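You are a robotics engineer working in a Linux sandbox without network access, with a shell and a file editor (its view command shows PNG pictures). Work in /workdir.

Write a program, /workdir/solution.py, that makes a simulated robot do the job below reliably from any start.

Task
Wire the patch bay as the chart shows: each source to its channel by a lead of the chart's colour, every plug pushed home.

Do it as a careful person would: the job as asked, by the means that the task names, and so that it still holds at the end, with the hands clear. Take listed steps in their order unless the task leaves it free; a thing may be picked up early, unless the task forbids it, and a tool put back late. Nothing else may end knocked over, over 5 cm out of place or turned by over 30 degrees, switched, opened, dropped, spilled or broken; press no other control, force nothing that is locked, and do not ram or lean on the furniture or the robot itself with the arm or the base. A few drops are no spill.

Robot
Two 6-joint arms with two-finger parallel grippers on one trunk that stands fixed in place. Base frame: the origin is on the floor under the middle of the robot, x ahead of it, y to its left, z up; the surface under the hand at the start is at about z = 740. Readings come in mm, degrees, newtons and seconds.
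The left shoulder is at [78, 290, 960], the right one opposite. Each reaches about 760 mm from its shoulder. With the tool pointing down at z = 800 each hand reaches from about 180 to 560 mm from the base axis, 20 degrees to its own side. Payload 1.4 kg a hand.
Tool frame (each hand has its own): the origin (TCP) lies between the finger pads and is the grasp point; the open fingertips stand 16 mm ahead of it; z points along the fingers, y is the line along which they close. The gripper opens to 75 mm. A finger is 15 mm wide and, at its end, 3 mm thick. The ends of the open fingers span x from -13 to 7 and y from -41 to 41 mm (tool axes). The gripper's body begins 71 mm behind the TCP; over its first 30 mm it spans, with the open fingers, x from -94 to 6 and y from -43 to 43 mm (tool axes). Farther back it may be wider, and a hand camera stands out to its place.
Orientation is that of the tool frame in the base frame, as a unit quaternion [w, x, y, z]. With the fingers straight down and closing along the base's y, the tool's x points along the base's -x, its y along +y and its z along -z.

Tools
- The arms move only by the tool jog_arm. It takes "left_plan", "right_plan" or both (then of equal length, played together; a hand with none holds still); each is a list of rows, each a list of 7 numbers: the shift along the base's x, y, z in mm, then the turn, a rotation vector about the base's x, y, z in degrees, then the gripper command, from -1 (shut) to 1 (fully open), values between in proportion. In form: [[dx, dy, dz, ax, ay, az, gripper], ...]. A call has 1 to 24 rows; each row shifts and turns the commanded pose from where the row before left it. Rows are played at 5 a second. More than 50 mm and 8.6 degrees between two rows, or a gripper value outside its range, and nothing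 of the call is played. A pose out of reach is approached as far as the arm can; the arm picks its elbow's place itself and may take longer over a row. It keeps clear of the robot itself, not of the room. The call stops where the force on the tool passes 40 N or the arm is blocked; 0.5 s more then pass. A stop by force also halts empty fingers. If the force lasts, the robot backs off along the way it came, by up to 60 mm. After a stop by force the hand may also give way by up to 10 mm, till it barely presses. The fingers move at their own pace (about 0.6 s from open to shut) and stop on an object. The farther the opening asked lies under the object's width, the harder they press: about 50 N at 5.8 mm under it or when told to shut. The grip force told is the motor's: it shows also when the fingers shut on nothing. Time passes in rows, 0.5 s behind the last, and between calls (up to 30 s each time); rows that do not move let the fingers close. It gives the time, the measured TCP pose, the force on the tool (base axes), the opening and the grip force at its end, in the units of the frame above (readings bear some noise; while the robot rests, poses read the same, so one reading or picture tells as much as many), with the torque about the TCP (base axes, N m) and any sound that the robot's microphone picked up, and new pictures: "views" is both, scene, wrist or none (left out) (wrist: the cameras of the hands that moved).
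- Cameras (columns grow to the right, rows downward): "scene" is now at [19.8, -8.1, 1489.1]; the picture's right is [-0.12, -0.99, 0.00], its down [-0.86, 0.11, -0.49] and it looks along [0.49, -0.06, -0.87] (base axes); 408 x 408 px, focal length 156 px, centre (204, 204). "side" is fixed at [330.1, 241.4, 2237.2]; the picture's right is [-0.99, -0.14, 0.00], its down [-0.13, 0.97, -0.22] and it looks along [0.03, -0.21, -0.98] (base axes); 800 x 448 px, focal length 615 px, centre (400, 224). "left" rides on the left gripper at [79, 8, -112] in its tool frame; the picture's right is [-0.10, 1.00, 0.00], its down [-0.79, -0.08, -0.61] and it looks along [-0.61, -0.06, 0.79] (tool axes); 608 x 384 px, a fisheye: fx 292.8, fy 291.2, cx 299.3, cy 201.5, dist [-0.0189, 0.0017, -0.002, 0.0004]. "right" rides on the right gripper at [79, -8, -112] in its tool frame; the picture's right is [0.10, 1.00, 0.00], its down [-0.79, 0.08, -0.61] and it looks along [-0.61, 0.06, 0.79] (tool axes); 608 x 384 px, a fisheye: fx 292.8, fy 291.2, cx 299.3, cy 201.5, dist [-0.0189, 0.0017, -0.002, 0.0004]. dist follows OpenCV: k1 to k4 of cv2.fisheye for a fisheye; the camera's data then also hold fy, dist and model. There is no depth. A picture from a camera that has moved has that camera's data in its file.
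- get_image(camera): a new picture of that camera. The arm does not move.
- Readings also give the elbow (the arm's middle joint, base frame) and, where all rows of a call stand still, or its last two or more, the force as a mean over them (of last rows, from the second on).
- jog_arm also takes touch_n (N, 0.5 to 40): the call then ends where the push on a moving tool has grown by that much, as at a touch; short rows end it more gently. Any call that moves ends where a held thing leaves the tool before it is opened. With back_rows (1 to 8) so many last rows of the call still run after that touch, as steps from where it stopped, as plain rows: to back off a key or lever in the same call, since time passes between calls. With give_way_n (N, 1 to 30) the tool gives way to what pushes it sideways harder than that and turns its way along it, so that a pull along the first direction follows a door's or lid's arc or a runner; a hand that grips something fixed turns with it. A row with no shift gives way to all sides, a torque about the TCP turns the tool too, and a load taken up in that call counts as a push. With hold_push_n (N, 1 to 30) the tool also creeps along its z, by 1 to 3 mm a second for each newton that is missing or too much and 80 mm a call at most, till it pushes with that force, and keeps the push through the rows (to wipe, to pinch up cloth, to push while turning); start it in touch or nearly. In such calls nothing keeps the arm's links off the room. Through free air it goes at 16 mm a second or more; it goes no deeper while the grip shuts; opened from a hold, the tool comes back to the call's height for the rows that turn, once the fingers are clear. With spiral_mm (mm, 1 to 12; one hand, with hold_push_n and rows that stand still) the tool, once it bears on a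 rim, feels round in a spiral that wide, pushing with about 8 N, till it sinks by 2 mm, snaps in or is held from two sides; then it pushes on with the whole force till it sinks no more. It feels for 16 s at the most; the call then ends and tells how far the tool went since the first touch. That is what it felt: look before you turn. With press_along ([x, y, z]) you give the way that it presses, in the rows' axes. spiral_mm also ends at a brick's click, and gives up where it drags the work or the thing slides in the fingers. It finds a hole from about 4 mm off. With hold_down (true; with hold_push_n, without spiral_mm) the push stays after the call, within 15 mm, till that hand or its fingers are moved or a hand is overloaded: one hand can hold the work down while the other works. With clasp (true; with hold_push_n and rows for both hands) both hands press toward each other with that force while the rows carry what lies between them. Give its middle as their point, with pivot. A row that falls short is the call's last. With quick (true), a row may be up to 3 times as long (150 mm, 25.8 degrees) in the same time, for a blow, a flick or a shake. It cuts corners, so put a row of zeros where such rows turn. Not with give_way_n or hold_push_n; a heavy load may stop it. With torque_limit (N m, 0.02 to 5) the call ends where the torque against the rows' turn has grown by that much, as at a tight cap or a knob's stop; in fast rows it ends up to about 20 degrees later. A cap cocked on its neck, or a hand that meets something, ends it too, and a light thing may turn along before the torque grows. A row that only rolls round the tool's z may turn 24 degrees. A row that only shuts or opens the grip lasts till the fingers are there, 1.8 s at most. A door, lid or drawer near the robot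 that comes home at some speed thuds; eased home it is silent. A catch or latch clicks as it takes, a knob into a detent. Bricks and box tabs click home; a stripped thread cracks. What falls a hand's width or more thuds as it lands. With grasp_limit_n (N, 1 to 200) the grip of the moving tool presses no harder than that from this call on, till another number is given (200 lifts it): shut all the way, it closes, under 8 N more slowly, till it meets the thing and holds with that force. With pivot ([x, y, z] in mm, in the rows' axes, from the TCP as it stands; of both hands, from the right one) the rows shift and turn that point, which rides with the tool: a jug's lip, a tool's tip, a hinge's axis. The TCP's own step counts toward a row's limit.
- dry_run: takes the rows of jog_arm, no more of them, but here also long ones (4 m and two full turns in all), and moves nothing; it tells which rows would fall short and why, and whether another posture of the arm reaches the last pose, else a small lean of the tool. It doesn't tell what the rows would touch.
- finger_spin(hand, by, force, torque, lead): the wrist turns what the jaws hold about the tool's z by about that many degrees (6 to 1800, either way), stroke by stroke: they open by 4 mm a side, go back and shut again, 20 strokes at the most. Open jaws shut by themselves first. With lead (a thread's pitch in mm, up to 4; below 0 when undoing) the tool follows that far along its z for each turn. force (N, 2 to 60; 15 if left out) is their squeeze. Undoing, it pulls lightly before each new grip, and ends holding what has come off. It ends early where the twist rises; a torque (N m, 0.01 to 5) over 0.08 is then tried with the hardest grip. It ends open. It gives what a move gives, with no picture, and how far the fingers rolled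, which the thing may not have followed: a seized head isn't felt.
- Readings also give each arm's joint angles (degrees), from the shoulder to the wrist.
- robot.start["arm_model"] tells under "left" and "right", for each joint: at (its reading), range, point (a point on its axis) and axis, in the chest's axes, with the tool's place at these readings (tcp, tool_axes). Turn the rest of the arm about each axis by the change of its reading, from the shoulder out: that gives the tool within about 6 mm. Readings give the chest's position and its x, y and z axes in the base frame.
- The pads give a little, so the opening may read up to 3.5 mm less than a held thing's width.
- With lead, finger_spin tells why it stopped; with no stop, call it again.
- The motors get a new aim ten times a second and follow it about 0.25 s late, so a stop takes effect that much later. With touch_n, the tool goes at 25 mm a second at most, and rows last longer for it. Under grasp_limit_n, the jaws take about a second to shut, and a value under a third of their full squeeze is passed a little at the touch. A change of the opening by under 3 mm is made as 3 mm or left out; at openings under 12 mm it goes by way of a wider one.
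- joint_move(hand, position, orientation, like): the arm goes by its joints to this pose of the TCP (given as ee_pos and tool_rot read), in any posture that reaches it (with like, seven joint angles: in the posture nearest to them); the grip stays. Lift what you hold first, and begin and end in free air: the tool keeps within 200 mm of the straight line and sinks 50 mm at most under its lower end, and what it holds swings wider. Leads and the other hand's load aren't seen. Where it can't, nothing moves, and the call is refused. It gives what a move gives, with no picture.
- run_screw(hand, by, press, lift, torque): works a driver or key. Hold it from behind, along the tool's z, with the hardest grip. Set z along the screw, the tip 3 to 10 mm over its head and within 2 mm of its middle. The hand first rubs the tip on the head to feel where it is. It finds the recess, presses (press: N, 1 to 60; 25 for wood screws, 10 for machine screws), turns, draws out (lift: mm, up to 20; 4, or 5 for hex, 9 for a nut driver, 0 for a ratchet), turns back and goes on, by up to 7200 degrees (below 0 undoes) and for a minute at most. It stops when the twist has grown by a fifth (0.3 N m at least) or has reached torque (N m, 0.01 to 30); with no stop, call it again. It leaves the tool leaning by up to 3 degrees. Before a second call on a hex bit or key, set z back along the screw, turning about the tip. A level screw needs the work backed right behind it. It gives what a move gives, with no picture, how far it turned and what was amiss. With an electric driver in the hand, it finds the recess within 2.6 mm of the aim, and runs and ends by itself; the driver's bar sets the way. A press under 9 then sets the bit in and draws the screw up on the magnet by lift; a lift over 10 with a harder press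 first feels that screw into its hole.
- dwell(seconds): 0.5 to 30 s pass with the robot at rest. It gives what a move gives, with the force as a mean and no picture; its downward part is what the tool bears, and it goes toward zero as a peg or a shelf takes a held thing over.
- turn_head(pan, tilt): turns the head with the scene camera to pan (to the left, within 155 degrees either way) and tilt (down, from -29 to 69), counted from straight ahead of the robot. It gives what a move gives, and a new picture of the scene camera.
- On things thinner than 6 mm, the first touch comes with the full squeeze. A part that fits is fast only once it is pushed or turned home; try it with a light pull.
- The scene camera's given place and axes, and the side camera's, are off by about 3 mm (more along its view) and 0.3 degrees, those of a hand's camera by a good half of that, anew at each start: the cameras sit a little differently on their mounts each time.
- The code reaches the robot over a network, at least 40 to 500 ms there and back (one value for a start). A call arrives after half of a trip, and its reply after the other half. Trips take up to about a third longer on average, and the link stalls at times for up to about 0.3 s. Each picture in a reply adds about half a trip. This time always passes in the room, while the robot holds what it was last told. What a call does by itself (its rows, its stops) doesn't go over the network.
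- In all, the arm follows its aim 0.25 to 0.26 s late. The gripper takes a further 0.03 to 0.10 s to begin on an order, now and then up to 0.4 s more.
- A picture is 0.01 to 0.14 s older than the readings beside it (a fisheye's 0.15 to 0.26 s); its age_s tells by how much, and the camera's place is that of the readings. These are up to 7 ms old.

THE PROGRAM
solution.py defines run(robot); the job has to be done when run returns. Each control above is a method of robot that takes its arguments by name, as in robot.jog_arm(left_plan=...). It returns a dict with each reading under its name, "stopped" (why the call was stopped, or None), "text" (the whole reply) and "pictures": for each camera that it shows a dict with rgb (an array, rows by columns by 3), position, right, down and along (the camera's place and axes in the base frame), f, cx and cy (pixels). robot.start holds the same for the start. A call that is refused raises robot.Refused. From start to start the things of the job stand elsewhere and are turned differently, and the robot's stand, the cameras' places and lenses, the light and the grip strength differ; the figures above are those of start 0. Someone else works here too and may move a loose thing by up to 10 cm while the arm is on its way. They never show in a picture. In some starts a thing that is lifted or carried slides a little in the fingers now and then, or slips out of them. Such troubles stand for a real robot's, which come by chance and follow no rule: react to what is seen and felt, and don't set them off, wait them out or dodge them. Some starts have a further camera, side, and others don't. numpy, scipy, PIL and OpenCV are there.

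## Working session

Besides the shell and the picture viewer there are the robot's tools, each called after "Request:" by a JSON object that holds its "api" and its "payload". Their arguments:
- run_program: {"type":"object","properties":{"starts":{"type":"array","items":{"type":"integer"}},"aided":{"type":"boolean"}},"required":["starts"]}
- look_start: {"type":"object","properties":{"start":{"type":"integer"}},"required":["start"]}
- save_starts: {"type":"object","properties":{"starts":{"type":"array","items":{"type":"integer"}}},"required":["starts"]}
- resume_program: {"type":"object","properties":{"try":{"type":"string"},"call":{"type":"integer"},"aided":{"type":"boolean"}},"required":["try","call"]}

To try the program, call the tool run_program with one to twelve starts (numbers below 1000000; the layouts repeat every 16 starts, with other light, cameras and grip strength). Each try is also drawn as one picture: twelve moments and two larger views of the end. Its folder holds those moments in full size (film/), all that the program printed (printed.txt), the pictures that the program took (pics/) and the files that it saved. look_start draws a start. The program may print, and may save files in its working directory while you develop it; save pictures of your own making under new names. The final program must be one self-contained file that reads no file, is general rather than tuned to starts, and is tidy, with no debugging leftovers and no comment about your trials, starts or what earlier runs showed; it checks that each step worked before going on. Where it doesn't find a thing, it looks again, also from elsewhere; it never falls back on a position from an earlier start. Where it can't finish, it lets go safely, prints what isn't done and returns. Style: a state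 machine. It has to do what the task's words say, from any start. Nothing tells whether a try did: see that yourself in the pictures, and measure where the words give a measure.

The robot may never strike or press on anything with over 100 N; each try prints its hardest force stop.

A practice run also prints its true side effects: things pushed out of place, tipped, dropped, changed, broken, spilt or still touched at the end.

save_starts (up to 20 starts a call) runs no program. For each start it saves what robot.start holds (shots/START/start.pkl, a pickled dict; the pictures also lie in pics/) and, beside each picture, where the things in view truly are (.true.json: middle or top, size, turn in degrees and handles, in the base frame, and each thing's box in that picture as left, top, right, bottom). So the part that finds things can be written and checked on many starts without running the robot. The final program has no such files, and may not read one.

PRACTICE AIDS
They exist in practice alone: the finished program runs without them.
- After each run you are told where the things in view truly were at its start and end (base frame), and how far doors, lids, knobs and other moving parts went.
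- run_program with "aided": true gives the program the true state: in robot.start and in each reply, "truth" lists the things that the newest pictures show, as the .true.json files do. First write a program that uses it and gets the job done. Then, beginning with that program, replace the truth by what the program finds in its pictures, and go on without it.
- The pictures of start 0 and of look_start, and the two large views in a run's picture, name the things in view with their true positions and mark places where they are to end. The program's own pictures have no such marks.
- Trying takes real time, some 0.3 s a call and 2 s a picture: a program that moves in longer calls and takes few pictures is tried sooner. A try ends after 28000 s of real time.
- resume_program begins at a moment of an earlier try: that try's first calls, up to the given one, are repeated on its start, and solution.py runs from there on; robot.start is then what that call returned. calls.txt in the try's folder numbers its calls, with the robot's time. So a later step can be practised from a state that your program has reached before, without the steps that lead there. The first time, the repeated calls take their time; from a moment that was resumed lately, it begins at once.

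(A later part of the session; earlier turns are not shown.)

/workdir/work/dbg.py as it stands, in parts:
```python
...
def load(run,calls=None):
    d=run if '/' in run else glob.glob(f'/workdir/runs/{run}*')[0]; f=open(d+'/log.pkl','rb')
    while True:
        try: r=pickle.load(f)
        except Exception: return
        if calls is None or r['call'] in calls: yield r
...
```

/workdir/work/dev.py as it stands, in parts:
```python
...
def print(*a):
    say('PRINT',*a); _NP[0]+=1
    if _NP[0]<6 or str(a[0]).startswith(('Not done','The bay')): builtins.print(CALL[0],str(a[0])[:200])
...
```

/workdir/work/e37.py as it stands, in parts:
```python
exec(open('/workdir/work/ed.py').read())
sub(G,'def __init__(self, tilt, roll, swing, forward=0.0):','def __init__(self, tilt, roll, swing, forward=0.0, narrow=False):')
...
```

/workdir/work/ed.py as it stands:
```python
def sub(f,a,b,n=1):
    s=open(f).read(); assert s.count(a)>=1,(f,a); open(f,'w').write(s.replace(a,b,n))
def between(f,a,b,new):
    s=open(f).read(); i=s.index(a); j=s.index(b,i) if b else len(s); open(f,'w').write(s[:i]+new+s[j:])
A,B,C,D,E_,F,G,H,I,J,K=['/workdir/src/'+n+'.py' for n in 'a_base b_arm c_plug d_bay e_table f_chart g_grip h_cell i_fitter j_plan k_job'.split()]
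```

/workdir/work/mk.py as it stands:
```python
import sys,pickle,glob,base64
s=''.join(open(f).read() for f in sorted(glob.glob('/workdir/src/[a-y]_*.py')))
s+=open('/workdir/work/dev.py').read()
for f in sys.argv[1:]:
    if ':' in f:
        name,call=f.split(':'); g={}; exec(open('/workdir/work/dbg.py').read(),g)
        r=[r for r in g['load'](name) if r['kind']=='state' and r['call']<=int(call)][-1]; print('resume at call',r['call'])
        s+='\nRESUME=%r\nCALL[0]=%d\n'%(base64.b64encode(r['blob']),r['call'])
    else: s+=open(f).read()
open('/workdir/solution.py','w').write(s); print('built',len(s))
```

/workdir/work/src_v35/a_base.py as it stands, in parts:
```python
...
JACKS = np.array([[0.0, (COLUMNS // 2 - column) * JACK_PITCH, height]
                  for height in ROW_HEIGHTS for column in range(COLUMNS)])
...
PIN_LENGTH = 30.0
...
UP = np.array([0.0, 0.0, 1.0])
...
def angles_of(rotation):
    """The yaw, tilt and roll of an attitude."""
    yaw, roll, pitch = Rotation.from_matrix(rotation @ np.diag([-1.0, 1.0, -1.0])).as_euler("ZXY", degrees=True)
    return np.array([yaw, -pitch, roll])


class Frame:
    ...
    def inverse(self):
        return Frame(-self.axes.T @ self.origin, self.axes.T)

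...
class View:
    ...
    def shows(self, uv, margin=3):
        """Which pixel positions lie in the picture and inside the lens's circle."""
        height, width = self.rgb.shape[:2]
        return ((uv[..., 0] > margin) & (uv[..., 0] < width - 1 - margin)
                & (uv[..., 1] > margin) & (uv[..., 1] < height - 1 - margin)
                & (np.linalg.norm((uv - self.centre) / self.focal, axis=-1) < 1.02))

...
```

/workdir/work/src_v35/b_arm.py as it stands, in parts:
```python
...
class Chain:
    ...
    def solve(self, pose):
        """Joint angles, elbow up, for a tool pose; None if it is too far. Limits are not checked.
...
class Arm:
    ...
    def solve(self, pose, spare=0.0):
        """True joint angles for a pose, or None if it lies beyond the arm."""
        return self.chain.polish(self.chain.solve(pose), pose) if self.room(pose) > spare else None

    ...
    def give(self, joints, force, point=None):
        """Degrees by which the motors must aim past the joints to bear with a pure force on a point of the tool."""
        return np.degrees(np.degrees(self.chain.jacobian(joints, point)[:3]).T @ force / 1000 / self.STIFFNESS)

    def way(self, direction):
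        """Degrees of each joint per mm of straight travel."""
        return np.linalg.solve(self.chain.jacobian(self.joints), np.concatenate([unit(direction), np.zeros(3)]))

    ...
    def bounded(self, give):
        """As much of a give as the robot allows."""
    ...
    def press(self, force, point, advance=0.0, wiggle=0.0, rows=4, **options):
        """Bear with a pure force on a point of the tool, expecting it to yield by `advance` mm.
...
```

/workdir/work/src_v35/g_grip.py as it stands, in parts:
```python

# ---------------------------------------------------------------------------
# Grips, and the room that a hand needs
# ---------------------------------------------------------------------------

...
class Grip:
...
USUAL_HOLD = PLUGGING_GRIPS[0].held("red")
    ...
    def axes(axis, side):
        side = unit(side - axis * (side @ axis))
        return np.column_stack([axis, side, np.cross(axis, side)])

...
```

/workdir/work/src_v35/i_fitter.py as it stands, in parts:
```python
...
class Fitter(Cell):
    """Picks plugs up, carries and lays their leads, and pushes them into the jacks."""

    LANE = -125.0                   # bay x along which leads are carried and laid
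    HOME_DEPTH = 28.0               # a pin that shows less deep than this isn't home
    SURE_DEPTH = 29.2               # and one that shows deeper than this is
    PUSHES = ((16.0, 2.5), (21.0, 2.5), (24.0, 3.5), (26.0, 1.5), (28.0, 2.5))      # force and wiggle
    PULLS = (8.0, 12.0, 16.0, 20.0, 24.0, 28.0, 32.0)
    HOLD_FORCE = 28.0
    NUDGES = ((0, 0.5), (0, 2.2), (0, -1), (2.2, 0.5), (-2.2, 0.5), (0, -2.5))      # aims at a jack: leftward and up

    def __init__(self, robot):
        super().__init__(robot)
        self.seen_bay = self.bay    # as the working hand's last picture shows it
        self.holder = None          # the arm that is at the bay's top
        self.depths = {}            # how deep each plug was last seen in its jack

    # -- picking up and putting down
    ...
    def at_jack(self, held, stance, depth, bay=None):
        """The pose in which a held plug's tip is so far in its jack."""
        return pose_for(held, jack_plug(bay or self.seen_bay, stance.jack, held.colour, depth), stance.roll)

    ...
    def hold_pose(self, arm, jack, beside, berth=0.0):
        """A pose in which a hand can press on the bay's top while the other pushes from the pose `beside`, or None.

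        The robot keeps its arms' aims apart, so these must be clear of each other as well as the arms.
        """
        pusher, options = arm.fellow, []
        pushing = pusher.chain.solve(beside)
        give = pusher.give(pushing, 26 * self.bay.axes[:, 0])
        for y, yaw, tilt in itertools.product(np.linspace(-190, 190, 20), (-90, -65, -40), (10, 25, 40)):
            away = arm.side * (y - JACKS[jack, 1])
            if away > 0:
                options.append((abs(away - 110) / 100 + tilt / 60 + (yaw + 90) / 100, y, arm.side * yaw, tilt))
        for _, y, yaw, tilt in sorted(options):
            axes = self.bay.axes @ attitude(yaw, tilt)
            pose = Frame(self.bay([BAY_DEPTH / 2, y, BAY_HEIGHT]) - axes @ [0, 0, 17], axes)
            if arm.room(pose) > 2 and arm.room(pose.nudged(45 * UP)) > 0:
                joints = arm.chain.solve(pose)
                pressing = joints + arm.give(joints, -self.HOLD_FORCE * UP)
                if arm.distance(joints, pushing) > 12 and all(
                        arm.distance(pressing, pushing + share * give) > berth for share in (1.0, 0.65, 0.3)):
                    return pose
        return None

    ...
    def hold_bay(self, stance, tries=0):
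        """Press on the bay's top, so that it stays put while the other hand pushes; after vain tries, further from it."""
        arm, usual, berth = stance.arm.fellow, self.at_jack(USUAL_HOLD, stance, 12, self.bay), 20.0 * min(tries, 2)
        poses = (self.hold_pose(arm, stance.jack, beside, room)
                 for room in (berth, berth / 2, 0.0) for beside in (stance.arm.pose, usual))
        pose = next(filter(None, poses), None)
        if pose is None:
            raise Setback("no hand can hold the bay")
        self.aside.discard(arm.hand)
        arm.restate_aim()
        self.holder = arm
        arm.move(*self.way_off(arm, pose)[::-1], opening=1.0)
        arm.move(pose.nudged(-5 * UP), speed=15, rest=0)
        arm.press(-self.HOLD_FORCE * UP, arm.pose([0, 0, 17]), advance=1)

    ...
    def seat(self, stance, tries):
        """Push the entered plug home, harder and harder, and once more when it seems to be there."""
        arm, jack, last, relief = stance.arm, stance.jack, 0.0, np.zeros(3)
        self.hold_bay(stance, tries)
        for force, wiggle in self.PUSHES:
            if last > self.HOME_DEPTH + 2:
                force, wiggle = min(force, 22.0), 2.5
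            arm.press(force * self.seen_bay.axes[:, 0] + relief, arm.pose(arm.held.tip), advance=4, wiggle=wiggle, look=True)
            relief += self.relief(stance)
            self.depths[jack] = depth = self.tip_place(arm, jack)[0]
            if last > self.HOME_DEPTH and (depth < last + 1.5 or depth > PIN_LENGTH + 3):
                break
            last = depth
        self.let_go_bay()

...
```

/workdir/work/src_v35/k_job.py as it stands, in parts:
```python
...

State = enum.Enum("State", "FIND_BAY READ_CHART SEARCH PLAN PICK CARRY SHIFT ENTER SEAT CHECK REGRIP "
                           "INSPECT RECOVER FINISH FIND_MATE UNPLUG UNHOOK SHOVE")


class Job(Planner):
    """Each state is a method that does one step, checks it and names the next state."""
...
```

```bash
cd /workdir && awk -F'[[ ]' '$2>=510 && $2<=526' runs/035_start1286/out.txt | cut -c1-200; echo; awk -F'[[ ]' '$2>=663 && $2<=676' runs/035_start1295/out.txt | cut -c1-200
```

```text
[510 1590s]   r enter_state/enter/settle [ 445.8 -301.7  780.3] [ 7.9 43.5 47.2] lag [ 0.   1.4 -0.4 -0.4  0.6  0.7] F [-3.42, 0.72, 2.19] w 12.0 PIC  
[510 1590s] TIP 15 [-7.9 -2.7 -1.8] held [0.7 1.5 1.8] pitch 2.3 yaw -1.8 q 0.38 dir [-5.3 -0.4] bay [ 504.2 -198.8  794.3] 6.9
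[511 1594s]   r enter_state/enter/settle [ 446.5 -300.7  781.7] [10.  42.6 47.2] lag [ 0.1  1.6 -0.8  0.1  0.3  0.4] F [-3.81, 1.12, 2.08] w 12.0 PIC  
[511 1594s] TIP 15 [-9.2  2.  -2.2] held [0.6 1.4 2. ] pitch 2.5 yaw -2.1 q 0.41 dir [-0.7 -2.2] bay [ 506.3 -199.8  795. ] 6.7
[512 1597s]   r enter_state/enter/settle [ 450.7 -303.4  783.9] [10.8 43.3 47.3] lag [ 0.2  1.4 -0.6 -0.1  0.4  0.5] F [-3.98, 1.06, 2.5] w 12.0 PIC  
[512 1597s] TIP 15 [-4.8 -0.9  1.2] held [0.2 1.3 2.2] pitch 2.2 yaw -1.8 q 0.43 dir [ 0.5 -0.9] bay [ 505.4 -199.8  794.5] 6.7
[513 1600s]   r enter_state/enter [ 456.8 -302.7  784.1] [ 9.9 42.2 47.5] lag [ 0.4  1.8 -0.9 -0.7  0.3  0.6] F [-5.5, 0.5, 3.2] w 12.0   
[514 1602s]   r enter_state/enter/press [ 464.2 -301.7  785. ] [ 9.7 42.2 47.3] lag [ 0.3  0.9 -2.1 -5.3  0.6  0.4] F [-8.7, 0.45, 2.35] w 12.0 PIC  
[514 1602s] TIP 15 [ 8.8 -1.5  1. ] held [0.4 1.3 2.2] pitch 2.9 yaw -1.9 q 0.41 dir [-0.9 -1.8] bay [ 505.6 -199.8  795.2] 6.7
[514 1602s] STATE seat_state
[515 1607s]   l seat/hold_bay/move/follow [547.1 -75.4 892.8] [-61.8  39.3  -0.1] lag [ 0.3 -0.6  3.4 -1.6  0.5  0.7] F [-8.5, 7.1, -1.5] w 0.0   
[516 1609s]   l seat/hold_bay/move/follow [545.1 -77.8 855.6] [-61.7  40.1  -0.7] lag [ 0.2 -0.8  2.4 -2.3 -0.7  0.3] F [6.7, -2.4, 5.1] w 0.0   
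[517 1612s]   l seat_state/seat/hold_bay/press [542.5 -80.9 850.3] [-60.6  40.2  -2.6] lag [ 0.2  8.7  6.  12.8  3.8 -0.5] F [-1.2, 2.4, 21.1] w 0.0   
[518 1616s]   r seat_state/seat/press [ 478.3 -301.1  785. ] [10.2 42.7 46.3] lag [  0.   -1.   -2.7 -14.3   1.2   0.3] F [-12.21, -1.34, -0.29] w 12.0 PIC  
[518 1616s] TIP 15 [20.2 -1.2  0.7] held [-1.2  1.5  2. ] pitch 1.2 yaw -1.1 q 0.38 dir [ 2.3 -2.4] bay [ 506.6 -199.4  795.2] 6.8
[519 1621s]   r seat_state/seat/press [ 485.1 -303.7  785.2] [ 9.4 42.  46.3] lag [  0.9  -1.5  -4.5 -20.3   2.9   0.5] F [-21.17, -2.89, 1.35] w 12.0 PIC  
[519 1621s] TIP 15 [25.3 -0.5  0.5] held [3.7 2.1 0.9] pitch 2.1 yaw 0.3 q 0.42 dir [ 0.7 -1.1] bay [ 511.4 -201.9  795.3] 7.7
[520 1626s]   r seat_state/seat/press [ 493.4 -305.8  786.2] [ 8.8 41.  46.3] lag [  1.1  -2.2  -4.3 -24.3   2.9   1.2] F [-21.43, -5.07, 0.21] w 12.0 PIC  
[520 1626s] TIP 15 [25.2 -0.8  0.4] held [2.7 2.4 0.8] pitch 1.7 yaw 1.5 q 0.38 dir [ 0.1 -1.5] bay [ 516.3 -203.7  796. ] 9.3
[521 1631s]   r seat_state/seat/press [ 498.7 -305.6  786.3] [ 8.5 40.7 46.3] lag [  1.4  -2.   -6.3 -23.8   2.3   0.9] F [-27.67, -3.23, 1.05] w 12.0 PIC  
[521 1631s] TIP 15 [26.9 -0.7  0. ] held [4.3 2.8 0.2] pitch 1.8 yaw 1.8 q 0.46 dir [-1.4 -2.1] bay [ 519.8 -203.5  796. ] 10.3
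[522 1636s]   r seat_state/seat/press [ 507.1 -306.1  787.1] [ 9.7 41.7 45.9] lag [  1.6  -2.6  -6.1 -25.5   2.2   1.7] F [-28.02, -3.98, 0.26] w 12.0 PIC  
[522 1636s] TIP 15 [26.  -0.7  0.1] held [2.4 2.5 0.2] pitch 0.3 yaw 1.9 q 0.49 dir [-1.  -2.4] bay [ 525.1 -203.9  796.5] 11.7
[523 1638s]   r seat_state/seat/let_go_bay/relax [ 503.8 -307.9  783.3] [ 8.1 39.8 46. ] lag [ 0.3 -0.3  0.1 -1.4  0.   0.5] F [-0.5, -2.6, -1.5] w 12.0   
[524 1640s]   r seat_state/seat/let_go_bay/relax [ 505.2 -307.5  784.5] [ 7.6 39.8 46.3] lag [ 0.  -0.  -0.1  0.   0.   0.1] F [-1.4, -0.4, -0.6] w 12.0   
[525 1642s]   l seat_state/seat/let_go_bay/relax [546.4 -80.3 858.2] [-60.9  40.2  -1.1] lag [ 0.1 -0.   1.9 -0.7  0.4 -0.1] F [-8.9, 5.9, -0.3] w 0.0   
[526 1643s]   l seat_state/seat/let_go_bay/relax [551.8 -82.2 870.2] [-60.1  41.1  -0.3] lag [ 0.  -0.2  2.6 -1.1 -0.1 -0.2] F [-8.0, 5.3, 0.0] w 0.0   

[663 1998s]   l enter_state/enter/settle [462.9  88.1 784.7] [ -2.9  40.1 -46.9] lag [-0.4  1.1 -0.9  1.1 -1.1 -0.7] F [-3.0, -0.34, 2.67] w 12.2 PIC  
[663 1998s] TIP 10 [-4.3  0.3  0.3] held [-13.    0.3   0.6] pitch 2.6 yaw 0.5 q 0.82 dir [-0.2  0.7] bay [511.3 -52.1 796.5] -1.9
[664 2000s]   l enter_state/enter [472.3  88.9 785.7] [ -3.3  40.5 -47. ] lag [-0.2  1.2 -1.1  1.4 -0.8 -0.6] F [-3.3, 0.6, 3.2] w 12.2   
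[665 2002s]   l enter_state/enter/press [474.2  86.5 782.4] [ -3.1  38.8 -47.3] lag [-1.3  0.1 -2.4 -3.8  2.7 -0.6] F [-6.59, -1.95, -0.18] w 12.2 PIC  
[665 2002s] TIP 10 [10.6 -0.8 -0.4] held [-12.5   0.2   0.4] pitch 2.6 yaw 0.3 q 0.81 dir [-1.3  0.6] bay [506.9 -53.1 795.2] -2.6
[665 2002s] STATE seat_state
[666 2008s]   r seat/hold_bay/move/follow [538.5 -40.6 892.5] [87.3 39.1  1.5] lag [ 0.3  1.   0.3 -0.4  0.7  0.8] F [-9.6, -3.8, -2.2] w 0.0   
[667 2010s]   r seat/hold_bay/move/follow [538.8 -40.5 856.9] [86.1 41.9  3.8] lag [ 0.2  0.9  2.5 -4.   1.2  0.1] F [4.8, 0.1, 7.4] w 0.0   
[668 2012s]   r seat_state/seat/hold_bay/press [538.4 -41.2 842.4] [86.6 41.3  4.3] lag [ 0.4 10.2  6.3  6.8 12.4  0.3] F [0.1, -0.8, 28.0] w 0.0   
[669 2016s]   l seat_state/seat/press [486.   89.  783.1] [ -3.3  40.3 -46.8] lag [ -2.5  -1.1  -4.4 -12.2   8.5  -0.5] F [-18.82, 0.47, 3.09] w 12.2 PIC  
[669 2016s] TIP 10 [15.7 -0.7 -0.5] held [-12.6   0.3   1. ] pitch -1.4 yaw 0.1 q 0.81 dir [-4.2 -1.8] bay [512.6 -51.5 795.4] -3.1
[670 2021s]   l seat_state/seat/press [492.6  91.8 782.6] [ -6.6  42.9 -44.8] lag [ -3.1  -1.5  -6.1 -17.1  12.7   0.2] F [-24.54, 0.33, 3.36] w 12.2 PIC  
[670 2021s] TIP 10 [16.1 -0.9 -0.6] held [-13.5   0.3   0.8] pitch -2.0 yaw 0.0 q 0.81 dir [-4.7 -0.2] bay [514.  -49.7 792.3] -4.6
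[671 2026s]   l seat_state/seat/press [507.4  93.8 783.7] [ -7.5  44.9 -43.5] lag [ -3.3  -2.5  -5.6 -20.2  12.7   0.3] F [-20.01, -1.86, -1.56] w 12.2 PIC  
[671 2026s] TIP 10 [20.7 -0.4 -0.7] held [-14.1   0.4  -0.1] pitch -2.9 yaw 0.3 q 0.79 dir [-1.5 -0.5] bay [519.7 -47.1 792.6] -6.4
[672 2031s]   l seat_state/seat/press [514.   93.2 784.9] [ -6.5  45.1 -43.8] lag [ -3.3  -2.2  -7.2 -19.4  11.8  -0.2] F [-25.01, -0.65, -0.82] w 12.2 PIC  
[672 2031s] TIP 10 [22.2 -0.  -0.5] held [-14.7   0.4  -0.2] pitch -3.3 yaw 0.4 q 0.84 dir [-0.2 -1. ] bay [524.8 -47.  795.9] -6.2
[673 2036s]   l seat_state/seat/press [522.9  94.9 784.4] [ -9.1  47.9 -41.4] lag [ -3.2  -2.5  -6.4 -19.7  11.9   0.4] F [-22.98, -0.26, -1.21] w 12.2 PIC  
[673 2036s] TIP 10 [26.2 -0.  -0.2] held [-14.9   0.5  -0.4] pitch -4.6 yaw 0.3 q 0.84 dir [-0.  -0.3] bay [525.2 -45.  792.6] -8.0
[674 2038s]   l seat_state/seat/let_go_bay/relax [517.6  93.6 782.8] [ -9.2  46.8 -41.7] lag [-0.1  0.1 -0.4 -0.7  0.8  0.3] F [-1.0, 1.9, 1.7] w 12.2   
[675 2040s]   l seat_state/seat/let_go_bay/relax [519.7  92.7 785.1] [ -9.3  47.6 -42. ] lag [-0.1  0.  -0.1  0.2  0.1  0.1] F [0.1, 1.2, 0.5] w 12.2   
[676 2041s]   r seat_state/seat/let_go_bay/relax [556.4 -39.2 858. ] [85.4 42.4 -0.1] lag [ 0.1  1.3  0.5  0.3  0.4 -0. ] F [-8.2, -1.6, 0.3] w 0.0   
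```

```bash
cd /workdir && cat > /tmp/e.py <<'E'
exec(open('/workdir/work/ed.py').read())
sub(I,"    HOLD_FORCE = 28.0\n","    HOLD_FORCE = np.array([-8.0, 0.0, -27.0])       # on the bay's top, in its axes: down, and against the push\n")
sub(I,"arm.give(joints, -self.HOLD_FORCE * UP)","arm.give(joints, self.bay.axes @ self.HOLD_FORCE)")
sub(I,"arm.press(-self.HOLD_FORCE * UP, arm.pose","arm.press(self.bay.axes @ self.HOLD_FORCE, arm.pose")
E
python3 /tmp/e.py; grep -n "hold_pose\|HOLD_FORCE" src/*.py; cat > work/t116.py <<'E'
exec(open('/workdir/work/dbg.py').read())
R=collections.defaultdict(list)
for d in sorted(glob.glob('/workdir/runs/035_*'))[int(sys.argv[1])::2]:
    for r in load(d):
        if r['kind']!='state': continue
        j=pickle.loads(zlib.decompress(r['blob']))
        if j.state is not State.ENTER: continue
        s=j.stance; arm=s.arm.fellow; usual=j.at_jack(USUAL_HOLD,s,12,j.bay)
        for f in ((0,0,-28),(-5,0,-27.5),(-8,0,-27),(-11,0,-25)):
            Fitter.HOLD_FORCE=np.array(f,float)
            p=j.hold_pose(arm,s.jack,usual)
            if p is None: R[f].append((np.nan,)*4); continue
            q=arm.chain.solve(p); arm.reading=arm.aim=q-arm.offsets; g=arm.give(q,j.bay.axes@f,p([0,0,17])); b=arm.bounded(g)
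            R[f].append((abs(j.bay.inverse(p.origin)[1]-JACKS[s.jack,1]),angles_of(p.axes)[1],np.linalg.norm(b)/np.linalg.norm(g),np.abs(g[3:]).max()))
for f,v in R.items():
    v=np.array(v); print(f,len(v),'none',np.isnan(v[:,0]).sum(),'away',np.nanpercentile(v[:,0],[10,50,90,100]),'tilt',np.nanmean(v[:,1]).round(),'share',np.nanpercentile(v[:,2],[0,10,50]),'wrist',np.nanpercentile(v[:,3],[50,90,100]))
E
(timeout 500 python3 work/t116.py 0 > /tmp/a.txt & timeout 500 python3 work/t116.py 1 > /tmp/b.txt; wait); cat /tmp/a.txt /tmp/b.txt
```

```text
src/i_fitter.py:20:    HOLD_FORCE = np.array([-8.0, 0.0, -27.0])       # on the bay's top, in its axes: down, and against the push
src/i_fitter.py:241:    def hold_pose(self, arm, jack, beside, berth=0.0):
src/i_fitter.py:258:                pressing = joints + arm.give(joints, self.bay.axes @ self.HOLD_FORCE)
src/i_fitter.py:271:        poses = (self.hold_pose(arm, stance.jack, beside, room)
src/i_fitter.py:281:        arm.press(self.bay.axes @ self.HOLD_FORCE, arm.pose([0, 0, 17]), advance=1)
src/j_plan.py:100:        if min(room, spare) < 1 or not self.hold_pose(arm.fellow, jack, poses[-1]):
(0, 0, -28) 111 none 0 away [108.95 123.9  231.9  315.9 ] tilt 34.0 share [0.75 0.77 0.98] wrist [12.59 18.74 19.82]
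(-5, 0, -27.5) 111 none 2 away [109.14 124.93 231.9  315.9 ] tilt 34.0 share [0.71 0.71 0.9 ] wrist [17.06 23.78 24.21]
(-8, 0, -27) 111 none 5 away [109.18 120.72 231.9  315.9 ] tilt 35.0 share [0.68 0.68 0.82] wrist [21.1  26.64 26.7 ]
(-11, 0, -25) 111 none 7 away [111.9  121.06 231.9  315.9 ] tilt 35.0 share [0.68 0.68 0.79] wrist [23.56 28.47 28.48]
(0, 0, -28) 111 none 0 away [109.18 123.9  148.93 255.9 ] tilt 33.0 share [0.76 0.79 1.  ] wrist [12.37 18.57 19.2 ]
(-5, 0, -27.5) 111 none 0 away [109.18 123.9  148.93 255.9 ] tilt 33.0 share [0.7  0.72 0.98] wrist [14.94 23.64 23.97]
(-8, 0, -27) 111 none 1 away [109.18 123.9  148.93 255.9 ] tilt 33.0 share [0.66 0.69 0.89] wrist [18.63 26.55 26.69]
(-11, 0, -25) 111 none 2 away [111.9  120.93 148.93 255.9 ] tilt 34.0 share [0.66 0.68 0.82] wrist [21.79 28.46 28.47]
```

```bash
cd /workdir && cp work/src_v35/i_fitter.py src/i_fitter.py && cat > /tmp/e.py <<'E'
exec(open('/workdir/work/ed.py').read())
sub(I,'''        """Push the entered plug home, harder and harder, and once more when it seems to be there."""
        arm, jack, last, relief = stance.arm, stance.jack, 0.0, np.zeros(3)
''','''        """Push the entered plug harder and harder, till it goes no deeper and either seems home or takes the bay along."""
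        arm, jack, last, relief = stance.arm, stance.jack, 0.0, np.zeros(3)
        mouth = self.seen_bay(JACKS[jack])
''')
sub(I,'''            if last > self.HOME_DEPTH and (depth < last + 1.5 or depth > PIN_LENGTH + 3):
''','''            sliding = self.seen_bay.inverse(mouth)[0] < -10
            if (last > self.HOME_DEPTH or sliding) and (depth < last + 1.5 or depth > PIN_LENGTH + 3):
''')
sub(K,'''State = enum.Enum("State", "FIND_BAY READ_CHART SEARCH PLAN PICK CARRY SHIFT ENTER SEAT CHECK REGRIP "
                           "INSPECT RECOVER FINISH FIND_MATE UNPLUG UNHOOK SHOVE")
''','''class State(enum.Enum):
    FIND_BAY = enum.auto()          # find the bay, and calibrate the arms on it
    READ_CHART = enum.auto()
    SEARCH = enum.auto()            # find the loose leads
    FIND_MATE = enum.auto()         # find the free plug of a lead that is half in
    PLAN = enum.auto()              # choose the next jack, lead, arm and grip
    PICK = enum.auto()
    SHIFT = enum.auto()             # lay the held lead down anew, for a better grip or for the other arm
    CARRY = enum.auto()
    ENTER = enum.auto()             # bring the pin into the jack's mouth
    SEAT = enum.auto()              # push it home while the other hand holds the bay
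    CHECK = enum.auto()
    SHOVE = enum.auto()             # push again from behind
    REGRIP = enum.auto()            # take a fresh grip to push again
    UNPLUG = enum.auto()
    INSPECT = enum.auto()
    UNHOOK = enum.auto()
    RECOVER = enum.auto()
    FINISH = enum.auto()
''')
sub(K,"# ---------------------------------------------------------------------------\n\nclass State","# ---------------------------------------------------------------------------\n\nclass State")
s=open(A).read(); open(A,'w').write('''"""Wires the patch bay as its chart shows.

The hands' cameras find the bay, read the chart and find the leads. Then one wire after another is
made: a hand picks up a plug of the right colour, lays the lead's other plug within easy reach,
steers the pin into its jack by sight and pushes it home while the other hand holds the bay. The
second plug follows in the same way. Each step is checked in a picture or by the arm's readings,
and done again if it failed. The state machine is the class Job, at the end of the file.
"""

'''+s)
E
python3 /tmp/e.py; cat src/j_plan.py src/g_grip.py
```

```text
# ---------------------------------------------------------------------------
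# Planning
# ---------------------------------------------------------------------------

Hold = collections.namedtuple("Hold", "cost arm plug grip")     # without a grip, the lead has to be shifted first
Move = collections.namedtuple("Move", "cost lead stance hold landing")
NO_HOLD = Hold(np.inf, None, None, None)
NO_MOVE = Move(np.inf, None, None, None, None)


def nearness(a, b, reach):
    """From 0, for sets of points that keep `reach` apart as seen from above, to 1 where they touch."""
    return 1 - cdist(a[:, :2], b[:, :2]).min(initial=reach) / reach


def clash(new, old):
    """What it costs to lay one lead where another lies: plugs get buried, lie on cords or can be mixed up."""
    plugs, others = new.plug_points, old.plug_points
    if not old.plugs:
        return 16 * nearness(plugs, old.cord, 70) ** 2      # fingers that reach under a finished wire catch it
    return (12 * nearness(new.points, others, 36) + 8 * nearness(plugs, old.cord, 55) ** 2
            + 3 * nearness(new.cord, old.cord, 25) + 2 * (new.colour == old.colour) * nearness(plugs, others, 90))


class Planner(Fitter):
    """Chooses the next move.

    One lead is wired at a time: while its first plug goes in, the other is laid on a free part of
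    the table, to be picked up next. A plug in a source's jack bars the straight way to the channel
    beneath, which the hand then reaches leaning to a side where the sources are still empty.
    """

    # Rolls of the hand, what they cost, and how many sources on that side they need empty at a channel.
    ROLLS = ((0, 0.0, 0), (22, 0.4, 1), (-22, 0.4, 1), (47, 1.2, 2), (-47, 1.2, 2))
    # Landings of the free plug: its x, its y from the first jack, its yaw, and how far its cord then draws it back.
    LANDINGS = ((-112, 200, 62, 56), (-124, 105, 60, -22))
    BOWS = [(bend, 1) for bend in range(-180, 181, 30)] + [(bend, 2) for bend in (-150, -120, -90, 90, 120, 150)]
    CRAMPED_COST = 3.5
    SHIFT_COST = 7.0
    LAYING_COST = 2.0
    CURL_COST = 3.5                 # a cord that is laid against its own bend pulls its plug out of place
    DRAGGING_COST = 10.0
    LANDING_SCATTER = 45.0          # how far from its aim a hanging plug may come down

    def __init__(self, robot):
        super().__init__(robot)
        self.chart = []
        self.dropped = set()        # wires that have been given up
        self.table = None           # the corners of the part of the table where things can safely lie
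        self.failed_holds = []
        self.failed_stances = collections.Counter()
        self.known_stances = {}

    def wires_with(self, plugs):
        """The wires that have so many of their plugs in."""
        return [wire for wire in self.chart
                if sum(jack in self.filled for jack in wire.jacks) == plugs and wire not in self.dropped]

    def wire_of(self, jack):
        return next(wire for wire in self.chart if jack in wire.jacks)

    def others(self, lead=None):
        """The leads that lie about besides one; the finished wires count as one lead."""
        loops = np.vstack([NOWHERE] + [self.loop(wire).cord for wire in self.wires_with(2)])
        return [other for other in self.leads if other is not lead] + [Lead(None, [], loops)]

    def loose(self, colour):
        """The loose leads of a colour, the surest first."""
        leads = [lead for lead in self.leads if lead.colour == colour and lead.jack is None]
        return sorted((lead for lead in leads if len(lead.plugs) == 2 or lead.plugs[0].quality > 0.7 and len(lead.cord) > 8),
                      key=lambda lead: -sum(plug.quality for plug in lead.plugs))

    def wanted(self, colour):
        return sum(wire.colour == colour for wire in self.wires_with(0))

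    def note_table(self):
        """The table stands square to the robot, and reaches at least as far as the leads on it."""
        corners = self.bay([(x, y, 0) for x in (-150, BAY_DEPTH) for y in (-BAY_LENGTH / 2, BAY_LENGTH / 2)])
        seen = np.vstack([corners] + [lead.points for lead in self.leads if len(lead.plugs) == 2])
        self.table = np.array([np.minimum(seen.min(0) + 25, corners.min(0)), np.maximum(seen.max(0) - 25, corners.max(0))])[:, :2]

    def brink(self, points, margin=0.0):
        """What it costs to lay points beyond where the table is known to be, or within a margin of that."""
        inside = np.clip(points[:, :2], self.table[0] + margin, self.table[1] - margin)
        return (np.abs(points[:, :2] - inside).max() / 16) ** 2

    # -- what the arms can do

    def try_stance(self, arm, jack, roll, cost, neighbours):
        """The stance with a roll at a jack, or None if the arm can't take it while the other holds the bay."""
        column, side, empty = jack % COLUMNS, int(np.sign(roll)), set()
        if jack >= COLUMNS:
            empty = {column + side * step for step in range(int(neighbours > 1), neighbours + 1)} & set(range(COLUMNS))
        stance = Stance(cost, arm, jack, roll, frozenset(empty))
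        poses = [self.at_jack(USUAL_HOLD, stance, depth, self.bay) for depth in (-22, 30, 12)]
        room = min(map(arm.room, poses + [self.over_jack(USUAL_HOLD, stance)]))
        spare = arm.room(self.at_jack(USUAL_HOLD, stance, 45, self.bay))        # a sagging arm has further to reach
        if min(room, spare) < 1 or not self.hold_pose(arm.fellow, jack, poses[-1]):
            return None
        joints = arm.chain.solve(poses[-1])
        aim = joints + arm.give(joints, 24 * self.bay.axes[:, 0], poses[-1](USUAL_HOLD.tip))
        if np.any((aim < arm.chain.low + 3) | (aim > arm.chain.high - 3)):
            return None
        cost += 2 * max(1 - room / 10, 0) + 3 * max(1 - spare / 18, 0)
        if neighbours > 1 and jack >= COLUMNS:
            cost += 0.8 * (side * (self.wire_of(column).jacks[1] - jack) > 0)       # the cord from above runs that way
            if column + side in range(COLUMNS):
                stance = stance._replace(tight=frozenset({column, jack + side}))
        return stance._replace(cost=cost)

    def stances(self, jack, filled):
        """The stances at a jack that are open while some jacks are filled, best first."""
        key = (jack, self.bay)
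        if key not in self.known_stances:
            tried = (self.try_stance(arm, jack, *roll) for arm in self.arms for roll in self.ROLLS)
            self.known_stances[key] = list(filter(None, tried))
        found = []
        for stance in self.known_stances[key]:
            if stance.empty.isdisjoint(filled):
                cramped = len(stance.tight.intersection(filled)) == 2
                found.append(stance._replace(cost=stance.cost + self.CRAMPED_COST * cramped + 1.5 * self.failed_stances[stance[1:]]))
        return sorted(found, key=lambda stance: stance.cost)

    def surroundings(self, plug):
        """Points of the other plugs and the cords round a plug."""
        parts = [NOWHERE]
        for lead in self.others():
            parts.append(lead.cord[np.linalg.norm(lead.cord - plug.boot, axis=1) > 25] if plug in lead.plugs else lead.cord)
            parts += [np.linspace(other.boot, other.tip, 12) + side * np.cross(UP, other.axis)
                      for other in lead.plugs if other is not plug for side in (-5, 5)]
        points = np.vstack(parts)
        return points[np.linalg.norm((points - plug.centre)[:, :2], axis=1) < 70]

    def failures(self, plug):
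        """The holds that have failed on a plug where it lies now."""
        return [old for old in self.failed_holds if old.grip and old.plug.gap(plug) < 25]

    def best_hold(self, arm, plug, grips, around=NOWHERE):
        """The best of some grips for a plug on the table."""
        best, failed = NO_HOLD, self.failures(plug)
        for grip in grips:
            if grip.cost >= best.cost:
                break
            pose = grip.on(plug)
            room = arm.room(pose)
            if room < 2 or arm.room(self.hover(pose)) < 0 or self.hand_clearance(pose, grip.opening) < 6:
                continue
            cost = grip.cost + max(1 - room / 10, 0) + 2 * np.clip(1 - finger_clearance(plug, grip, around) / 6, 0, 1.5)
            cost += sum(0.8 + (old.arm is arm) * (0.7 + 1.5 * (old.grip is grip)) for old in failed
                        if (old.grip.tilt, old.grip.forward) == (grip.tilt, grip.forward))
            best = cheapest([best, Hold(cost, arm, plug, grip)])
        return best

    def plugging_hold(self, arm, plug, around=NOWHERE):
        """The best way for an arm to take a plug so that it can be plugged in."""
        across = np.clip((100 - arm.side * plug.centre[1]) / 50, 0, 6)
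        failed = sum(old.arm is arm and old.grip is None and old.plug.gap(plug) < 60 for old in self.failed_holds)
        shift = Hold(self.SHIFT_COST + across + 4 * failed, arm, plug, None)
        return cheapest([self.best_hold(arm, plug, PLUGGING_GRIPS, around), shift])

    def holds(self, lead):
        """The best holds on a loose lead for each arm and side of the landing; the cord's bend should face that side."""
        holds = collections.defaultdict(lambda: NO_HOLD if lead.plugs else Hold(self.SHIFT_COST, None, None, None))
        for plug, arm in itertools.product(lead.plugs, self.arms):
            hold = self.plugging_hold(arm, plug, self.surroundings(plug))
            for side in (1, -1):
                cost = hold.cost + self.CURL_COST * (plug.curl != side) + 2 * (len(lead.plugs) == 1)
                holds[arm, side] = cheapest([holds[arm, side], hold._replace(cost=cost)])
        return holds

    # -- the order of work

    def second_move(self, lead):
        """The move that brings the free plug of a lead in a jack to its own jack."""
        plug, jack = lead.plugs[0], sum(self.wire_of(lead.jack).jacks) - lead.jack
        holds = {arm: self.plugging_hold(arm, plug, self.surroundings(plug)) for arm in self.arms}
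        return cheapest((Move(stance.cost + holds[stance.arm].cost, lead, stance, holds[stance.arm], None)
                         for stance in self.stances(jack, self.filled)), NO_MOVE)

    def first_move(self):
        """The move that begins the cheapest order of all the wires that are left."""
        stock = []
        for colour in COLOURS:
            known = self.loose(colour)
            known = known[:max(sum(len(lead.plugs) == 2 for lead in known), self.wanted(colour))]
            stock += known + [Lead(colour, []) for _ in range(self.wanted(colour) - len(known))]
        holds, loops = {lead: self.holds(lead) for lead in stock}, {wire: self.loop(wire) for wire in self.chart}

        @functools.cache
        def landing(jack, side, shape):
            """A landing, the arms that can make it, what it costs each arm to pick up, and how it clashes."""
            (x, y, yaw, drawn), wire = shape, self.wire_of(jack)
            y = JACKS[jack, 1] + side * y
            x += np.interp(abs(y), (BAY_LENGTH / 2 - 30, BAY_LENGTH / 2 + 30), (0, 22))     # further from the table's edge
            plug = Plug(wire.colour, self.bay([x, y, PLUG_RADIUS]), self.bay.axes @ heading(side * yaw))
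            lying = [Plug(plug.colour, plug.centre - (drawn + swing) * plug.axis, heading(plug.yaw + side * swing))
                     for swing in (-12, 4, 20)]
            half = self.half_plugged(jack, lying[1])
            picks = {arm: self.brink(half.plug_points) + np.mean([self.plugging_hold(arm, each).cost for each in lying]) for arm in self.arms}
            clashes = {lead: max(clash(half, lead), clash(loops[wire], lead)) for lead in stock}
            clashes.update({other: clash(half, loops[other]) for other in self.chart})
            return plug, [arm for arm in self.arms if self.hanging(arm, USUAL_HOLD, plug.tip, 35)], picks, clashes

        stances = functools.cache(self.stances)

        @functools.cache
        def routes(wires):
            """The ways to do one of the wires that are left, whichever lead is used."""
            done = [wire for wire in self.chart if wire not in wires and wire not in self.dropped]
            filled, found = frozenset(self.filled).union(*(wire.jacks for wire in done)), []
            for wire, order, side, shape in itertools.product(wires, (1, -1), (1, -1), self.LANDINGS):
                first, second = wire.jacks[::order]
                plug, able, picks, clashes = landing(first, side, shape)
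                cost = min((stance.cost + picks[stance.arm] for stance in stances(second, filled | {first})), default=np.inf)
                best = {stance.arm: stance for stance in stances(first, filled)[::-1] if stance.arm in able}
                if best and cost < np.inf:
                    found.append((cost + sum(clashes[other] for other in done), wire, side, plug, clashes, best.values()))
            return found

        @functools.cache
        def plan(wires, leads):
            best = NO_MOVE if wires else NO_MOVE._replace(cost=0.0)
            for cost, wire, side, plug, clashes, options in routes(wires):
                cost += sum(map(clashes.get, leads))
                for lead in leads:
                    if lead.colour == wire.colour:
                        rest = cost - clashes[lead] + plan(wires - {wire}, leads - {lead}).cost
                        for stance in options:
                            hold = holds[lead][stance.arm, side]
                            if rest + stance.cost + hold.cost < best.cost:
                                best = Move(rest + stance.cost + hold.cost, lead, stance, hold, plug)
            return best

        return plan(frozenset(self.wires_with(0)), frozenset(stock))

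    # -- shifting a lead to where it can be taken

    def places(self, lead, taken, taker):
        """Places for the plug by which a lead is taken, best first, at which an arm can then pick it up well."""
        others, places = self.others(lead), []
        points = [(x, y) for x in (-135, -115, -95) for y in range(-420, 421, 30)]
        points += [(x, side * y) for x in range(-60, 141, 40) for y in range(270, 421, 30) for side in (1, -1)]
        for (x, y), yaw in itertools.product(points, range(-120, 121, 15)):
            plug = Plug(lead.colour, self.bay([x, y, PLUG_RADIUS]), self.bay.axes @ heading(yaw))
            pose = PLUGGING_GRIPS[0].on(plug)
            room = min(taker.room(pose), taker.room(self.hover(pose)))
            if room > 3 and self.hand_clearance(pose) > 12:
                cost = sum(clash(Lead(lead.colour, [plug]), other) for other in others)
                places.append((cost + 2 * max(1 - room / 15, 0) + plug.gap(taken) / 400, plug))
        return sorted(places, key=lambda place: place[0])

    def layouts(self, lead, taken, plug, loops):
        """The ways in which a lead can lie when the plug by which it is taken has come to a place, and what they cost.

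        Its other end stays where it is if the cord allows that; a loose lead can also be laid down anew,
        so that its other plug lands well away from the table's edge and from the loops of finished wires, which throw it off.
        """
        ends = [jack_plug(self.bay, lead.jack, lead.colour)] if lead.jack is not None else lead.plugs
        for end in ends:
            if (end is not taken and np.linalg.norm(plug.boot - 60 * plug.axis - end.boot + 60 * end.axis) < 140
                    and not nearness(*(Lead(lead.colour, [each]).points for each in (plug, end)), 28)):
                laid = Lead(lead.colour, [plug], cord_between(plug, end), lead.jack)
                yield self.brink(laid.points if lead.jack is None else laid.plug_points), laid
        scatter = self.LANDING_SCATTER
        for bow in self.BOWS if lead.jack is None else ():
            cord, last = bow_behind(plug, *bow)
            landing = Lead(lead.colour, [last]).points
            clear = [box_clearance(self.bay.inverse(points), self.obstacles()).min()
                     for points in (cord, np.linspace(plug.centre, last.boot, 12), landing)]
            if np.all(np.greater(clear, (5, 15, 35))):
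                risk = (2 * self.brink(cord) + 4 * self.brink(landing, scatter) + 30 * nearness(landing, loops, scatter)
                        + 0.07 * self.brink(cord, 2 * scatter) + 0.15 * self.brink(landing, 2 * scatter)
                        + self.CURL_COST * (bow[0] * taken.curl > 0))
                yield self.LAYING_COST + abs(bow[0]) * bow[1] ** 2 / 500 + (abs(bow[0]) > 150) + risk, Lead(lead.colour, [plug, last], cord)

    def best_layout(self, arm, held, lead, taken, places):
        """The best layout that an arm can give a lead with a plug held so, and what it costs."""
        others, best = self.others(lead), (np.inf, None)
        for cost, plug in itertools.takewhile(lambda place: place[0] < best[0], places):
            pose = pose_for(held, plug)
            if min(arm.room(pose), arm.room(pose.nudged(45 * UP))) < 3 or self.hand_clearance(pose) < 12:
                continue
            for extra, laid in self.layouts(lead, taken, plug, others[-1].cord):
                total = cost + extra + 4 * (len(laid.plugs) == 2 and held.axis @ USUAL_HOLD.axis < 0)       # held backward
                if total < best[0] and all(self.hanging(arm, held, last.tip, 25) for last in laid.plugs[1:]):
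                    best = cheapest([best, (total + 0.3 * sum(clash(other, laid) for other in others), laid)])
        return best

    def hold_for_shift(self, move):
        """The best way to take a lead so that it can be laid down again within better reach."""
        holds, side = [], np.sign(move.landing.axis @ self.bay.axes[:, 1]) if move.landing else 0
        for plug in move.lead.plugs:
            places = self.places(move.lead, plug, move.stance.arm)
            for arm, flipped in itertools.product(self.arms, (False, True)):
                grips = [grip for grip in PLAIN_GRIPS if (abs(grip.swing) > 90) == flipped]
                hold = self.best_hold(arm, plug, grips, self.surroundings(plug))
                if hold.grip:
                    cost, _ = self.best_layout(arm, hold.grip.held(plug.colour), move.lead, plug, places)
                    holds.append(hold._replace(cost=hold.cost + cost + self.CURL_COST * (side * plug.curl < 0)))
        for plug, arm in itertools.product(move.lead.plugs, self.arms):
            if cheapest(holds, NO_HOLD).cost > self.DRAGGING_COST and np.linalg.norm(self.way_out(plug)) > 30:
                hold = self.best_hold(arm, plug, DRAGGING_GRIPS, self.surroundings(plug))
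                holds.append(hold._replace(cost=hold.cost + self.DRAGGING_COST))
        return cheapest(holds, NO_HOLD)


# ---------------------------------------------------------------------------
# Grips, and the room that a hand needs
# ---------------------------------------------------------------------------

PLUGGING_TILT = 42.0                # the hand leans back over the cord, so that it can push
MOST_TILT = 48.0                    # further back, the gripper's body meets the table
FINGER_ENDS = np.array([(x, y, 16.0) for x in (-13, 7) for y in (-10, 10)])
USUAL_OPENING = 28.0


@functools.cache
def hand_points(opening):
    """Points all over the fingers, the gripper's body and the camera, in the tool's frame."""
    fingers = [(z, opening / 2 + np.interp(z, (-48, -15, 16), (24, 12, 3)), 0.94 * z - 28, 7) for z in range(16, -49, -16)]
    body = [(-71, 45, -94, 6), (-110, 52, -94, 6), (-155, 52, -94, 3), (-200, 52, -94, 0)]
    points = [(x, y, z) for z, half, front, back in fingers + body
              for x in np.linspace(front, back, 5) for y in np.linspace(-half, half, 5)]
    return np.array(points + list(itertools.product((40, 75, 103), (-32, 0, 32), (-135, -95))))


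class Grip:
    """How the hand stands to a plug that lies on the table; with a swing, the plug turns as the fingers shut.

    The fingers take it by its body, or so far forward or back of that that they take its pin, boot or cord.
    """

    def __init__(self, tilt, roll, swing, forward=0.0, narrow=False):
        self.tilt, self.roll, self.swing, self.forward = tilt, roll, swing, forward
        self.widths = (1.5, 14.5) if forward else (10.0, 14.5)
        self.askew = abs(wrap(2 * swing) / 2)
        play = 4 if narrow else 10 if forward else 14
        self.opening = play + 14 / np.cos(np.radians(self.askew)) + 20 * np.tan(np.radians(self.askew))
        self.uneven = self.opening * abs(np.sin(np.radians(roll)))      # how much higher one open finger ends
        self.cost = (roll / 11) ** 2 + (self.askew / 26) ** 2 + 1.3 * max(self.uneven - 8, 0) + (forward / 40) ** 2
        axes = attitude(swing, tilt, roll)
        depth = ((FINGER_ENDS @ axes.T)[:, 2].min() + PLUG_RADIUS) / np.cos(np.radians(roll))
        ahead = np.array([9, 3, 7]) @ np.cos(np.radians([90 - tilt, tilt, swing]))
        self.tool = Frame([forward, 0, 0] - turn([0, 0, swing]) @ turn([roll, 0, 0]) @ [ahead, 0, depth], axes)

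    def on(self, plug):
        return Frame(plug.centre, turn([0, 0, plug.yaw])) @ self.tool

    def held(self, colour):
        """Where the plug will sit in the tool's frame."""
        return Plug(colour, np.zeros(3), heading(self.swing + 180 * (abs(self.swing) > 90))).moved(self.tool.inverse)


def grips_of(tilts, most_roll, flips=(0,), forwards=(0,)):
    """A family of grips, best first."""
    swings = [wrap(swing + flip) for flip in flips for swing in range(-50, 51, 10)]
    grips = itertools.starmap(Grip, itertools.product(tilts, range(-most_roll, most_roll + 1, 7), swings, forwards))
    return sorted(grips, key=lambda grip: grip.cost)


PLUGGING_GRIPS = grips_of([PLUGGING_TILT], 14)
PLAIN_GRIPS = grips_of((20, 5, 35, MOST_TILT), 28, (0, 180))
DRAGGING_GRIPS = grips_of((20, 5, 35, MOST_TILT), 14, (0, 180), (38, -20, -45, -65))
USUAL_HOLD = PLUGGING_GRIPS[0].held("red")
# Where a plug is, in the tool's frame, when the fingers stand just behind its body.
REAR_HOLD = Plug("red", [PLUG_HALF + 21, 0, 1.5], heading(0)).moved(Frame(np.zeros(3), attitude(0, PLUGGING_TILT)).inverse)


def pose_for(held, goal, roll=0.0):
    """The tool pose that brings a held plug to a goal, with the hand leaning right by a roll about the plug."""
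    def axes(axis, side):
        side = unit(side - axis * (side @ axis))
        return np.column_stack([axis, side, np.cross(axis, side)])

    rotation = max((axes(goal.axis, sense * np.cross(UP, goal.axis)) @ axes(held.axis, np.array([0.0, 1, 0])).T
                    for sense in (1, -1)), key=lambda rotation: -rotation[2, 2])
    rotation = turn(roll * goal.axis) @ rotation
    return Frame(goal.centre - rotation @ held.centre, rotation)


def bite(held):
    """How far the fingers' ends reach past a held plug's axis."""
    return ((FINGER_ENDS - held.centre) @ unit(UP - held.axis * held.axis[2])).max()


def hanging_tip(held, axes):
    """Where, from the TCP, the tip of a held lead's other plug hangs."""
    radius, leaving = 55.0, -axes @ held.axis
    rise = np.arcsin(leaving[2])
    drop = CORD_LENGTH + radius * (np.cos(rise) - np.pi / 2 - rise) + BOOT_LENGTH + 2 * PLUG_HALF + PIN_LENGTH
    return axes @ held.boot + (48 + 16 * leaving[2]) * unit(leaving * [1, 1, 0]) - drop * UP


def cord_between(first, second):
    """Points along a cord that joins two plugs in one bow."""
    t = np.linspace(0, 1, 28)[:, None]
    for handle in range(210, 0, -10):
        inner = [(plug.boot - handle * plug.axis) * [1, 1, 0] + TABLE_Z * UP for plug in (first, second)]
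        curve = (1 - t) ** 3 * first.boot + 3 * t * (1 - t) * ((1 - t) * inner[0] + t * inner[1]) + t ** 3 * second.boot
        if np.linalg.norm(np.diff(curve, axis=0), axis=1).sum() < CORD_LENGTH:
            break
    return curve


def bow_behind(plug, bend, tightness):
    """The cord and the other plug of a lead that lies behind a plug, a little slack, in a bow of so many degrees.

    With a tightness of one the bow is even; with two it is done halfway along the cord.
    """
    steps = np.array([heading(plug.yaw + 180 + min(share, 1) * bend) for share in np.linspace(0, tightness, 25)])
    cord = plug.boot + np.cumsum(steps, 0) * (CORD_LENGTH - 20) / len(steps)
    return cord, Plug(plug.colour, cord[-1] + (BOOT_LENGTH + PLUG_HALF) * steps[-1], steps[-1])


def box_clearance(points, boxes):
    """How far points keep from boxes (pairs of corners); below zero inside."""
    beyond = np.maximum(boxes[:, 0] - points[..., None, :], points[..., None, :] - boxes[:, 1])
    return np.where(beyond.max(-1) > 0, np.linalg.norm(np.maximum(beyond, 0), axis=-1), beyond.max(-1)).min(-1)


def finger_clearance(plug, grip, points):
    """How far points on the table keep from the place where the open fingers come down."""
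    local = (points - plug.centre - grip.forward * plug.axis) @ turn([0, 0, plug.yaw + grip.swing])
    half = grip.opening / 2 + 4
    return box_clearance(local, np.array([[[-18, -half, -50], [12, half, 50]]])).min(initial=99.0)
```

```bash
cd /workdir && python3 work/mk.py && cp -r src work/src_v36 && timeout 100 python3 -c "
exec(open('/workdir/work/dbg.py').read()); print(list(State)[:3], Job.PLUGGED)"
```

```text
built 139419
[<State.FIND_BAY: 1>, <State.READ_CHART: 2>, <State.SEARCH: 3>] (<State.SEAT: 10>, <State.CHECK: 11>, <State.SHOVE: 12>, <State.REGRIP: 13>, <State.UNPLUG: 14>)
```

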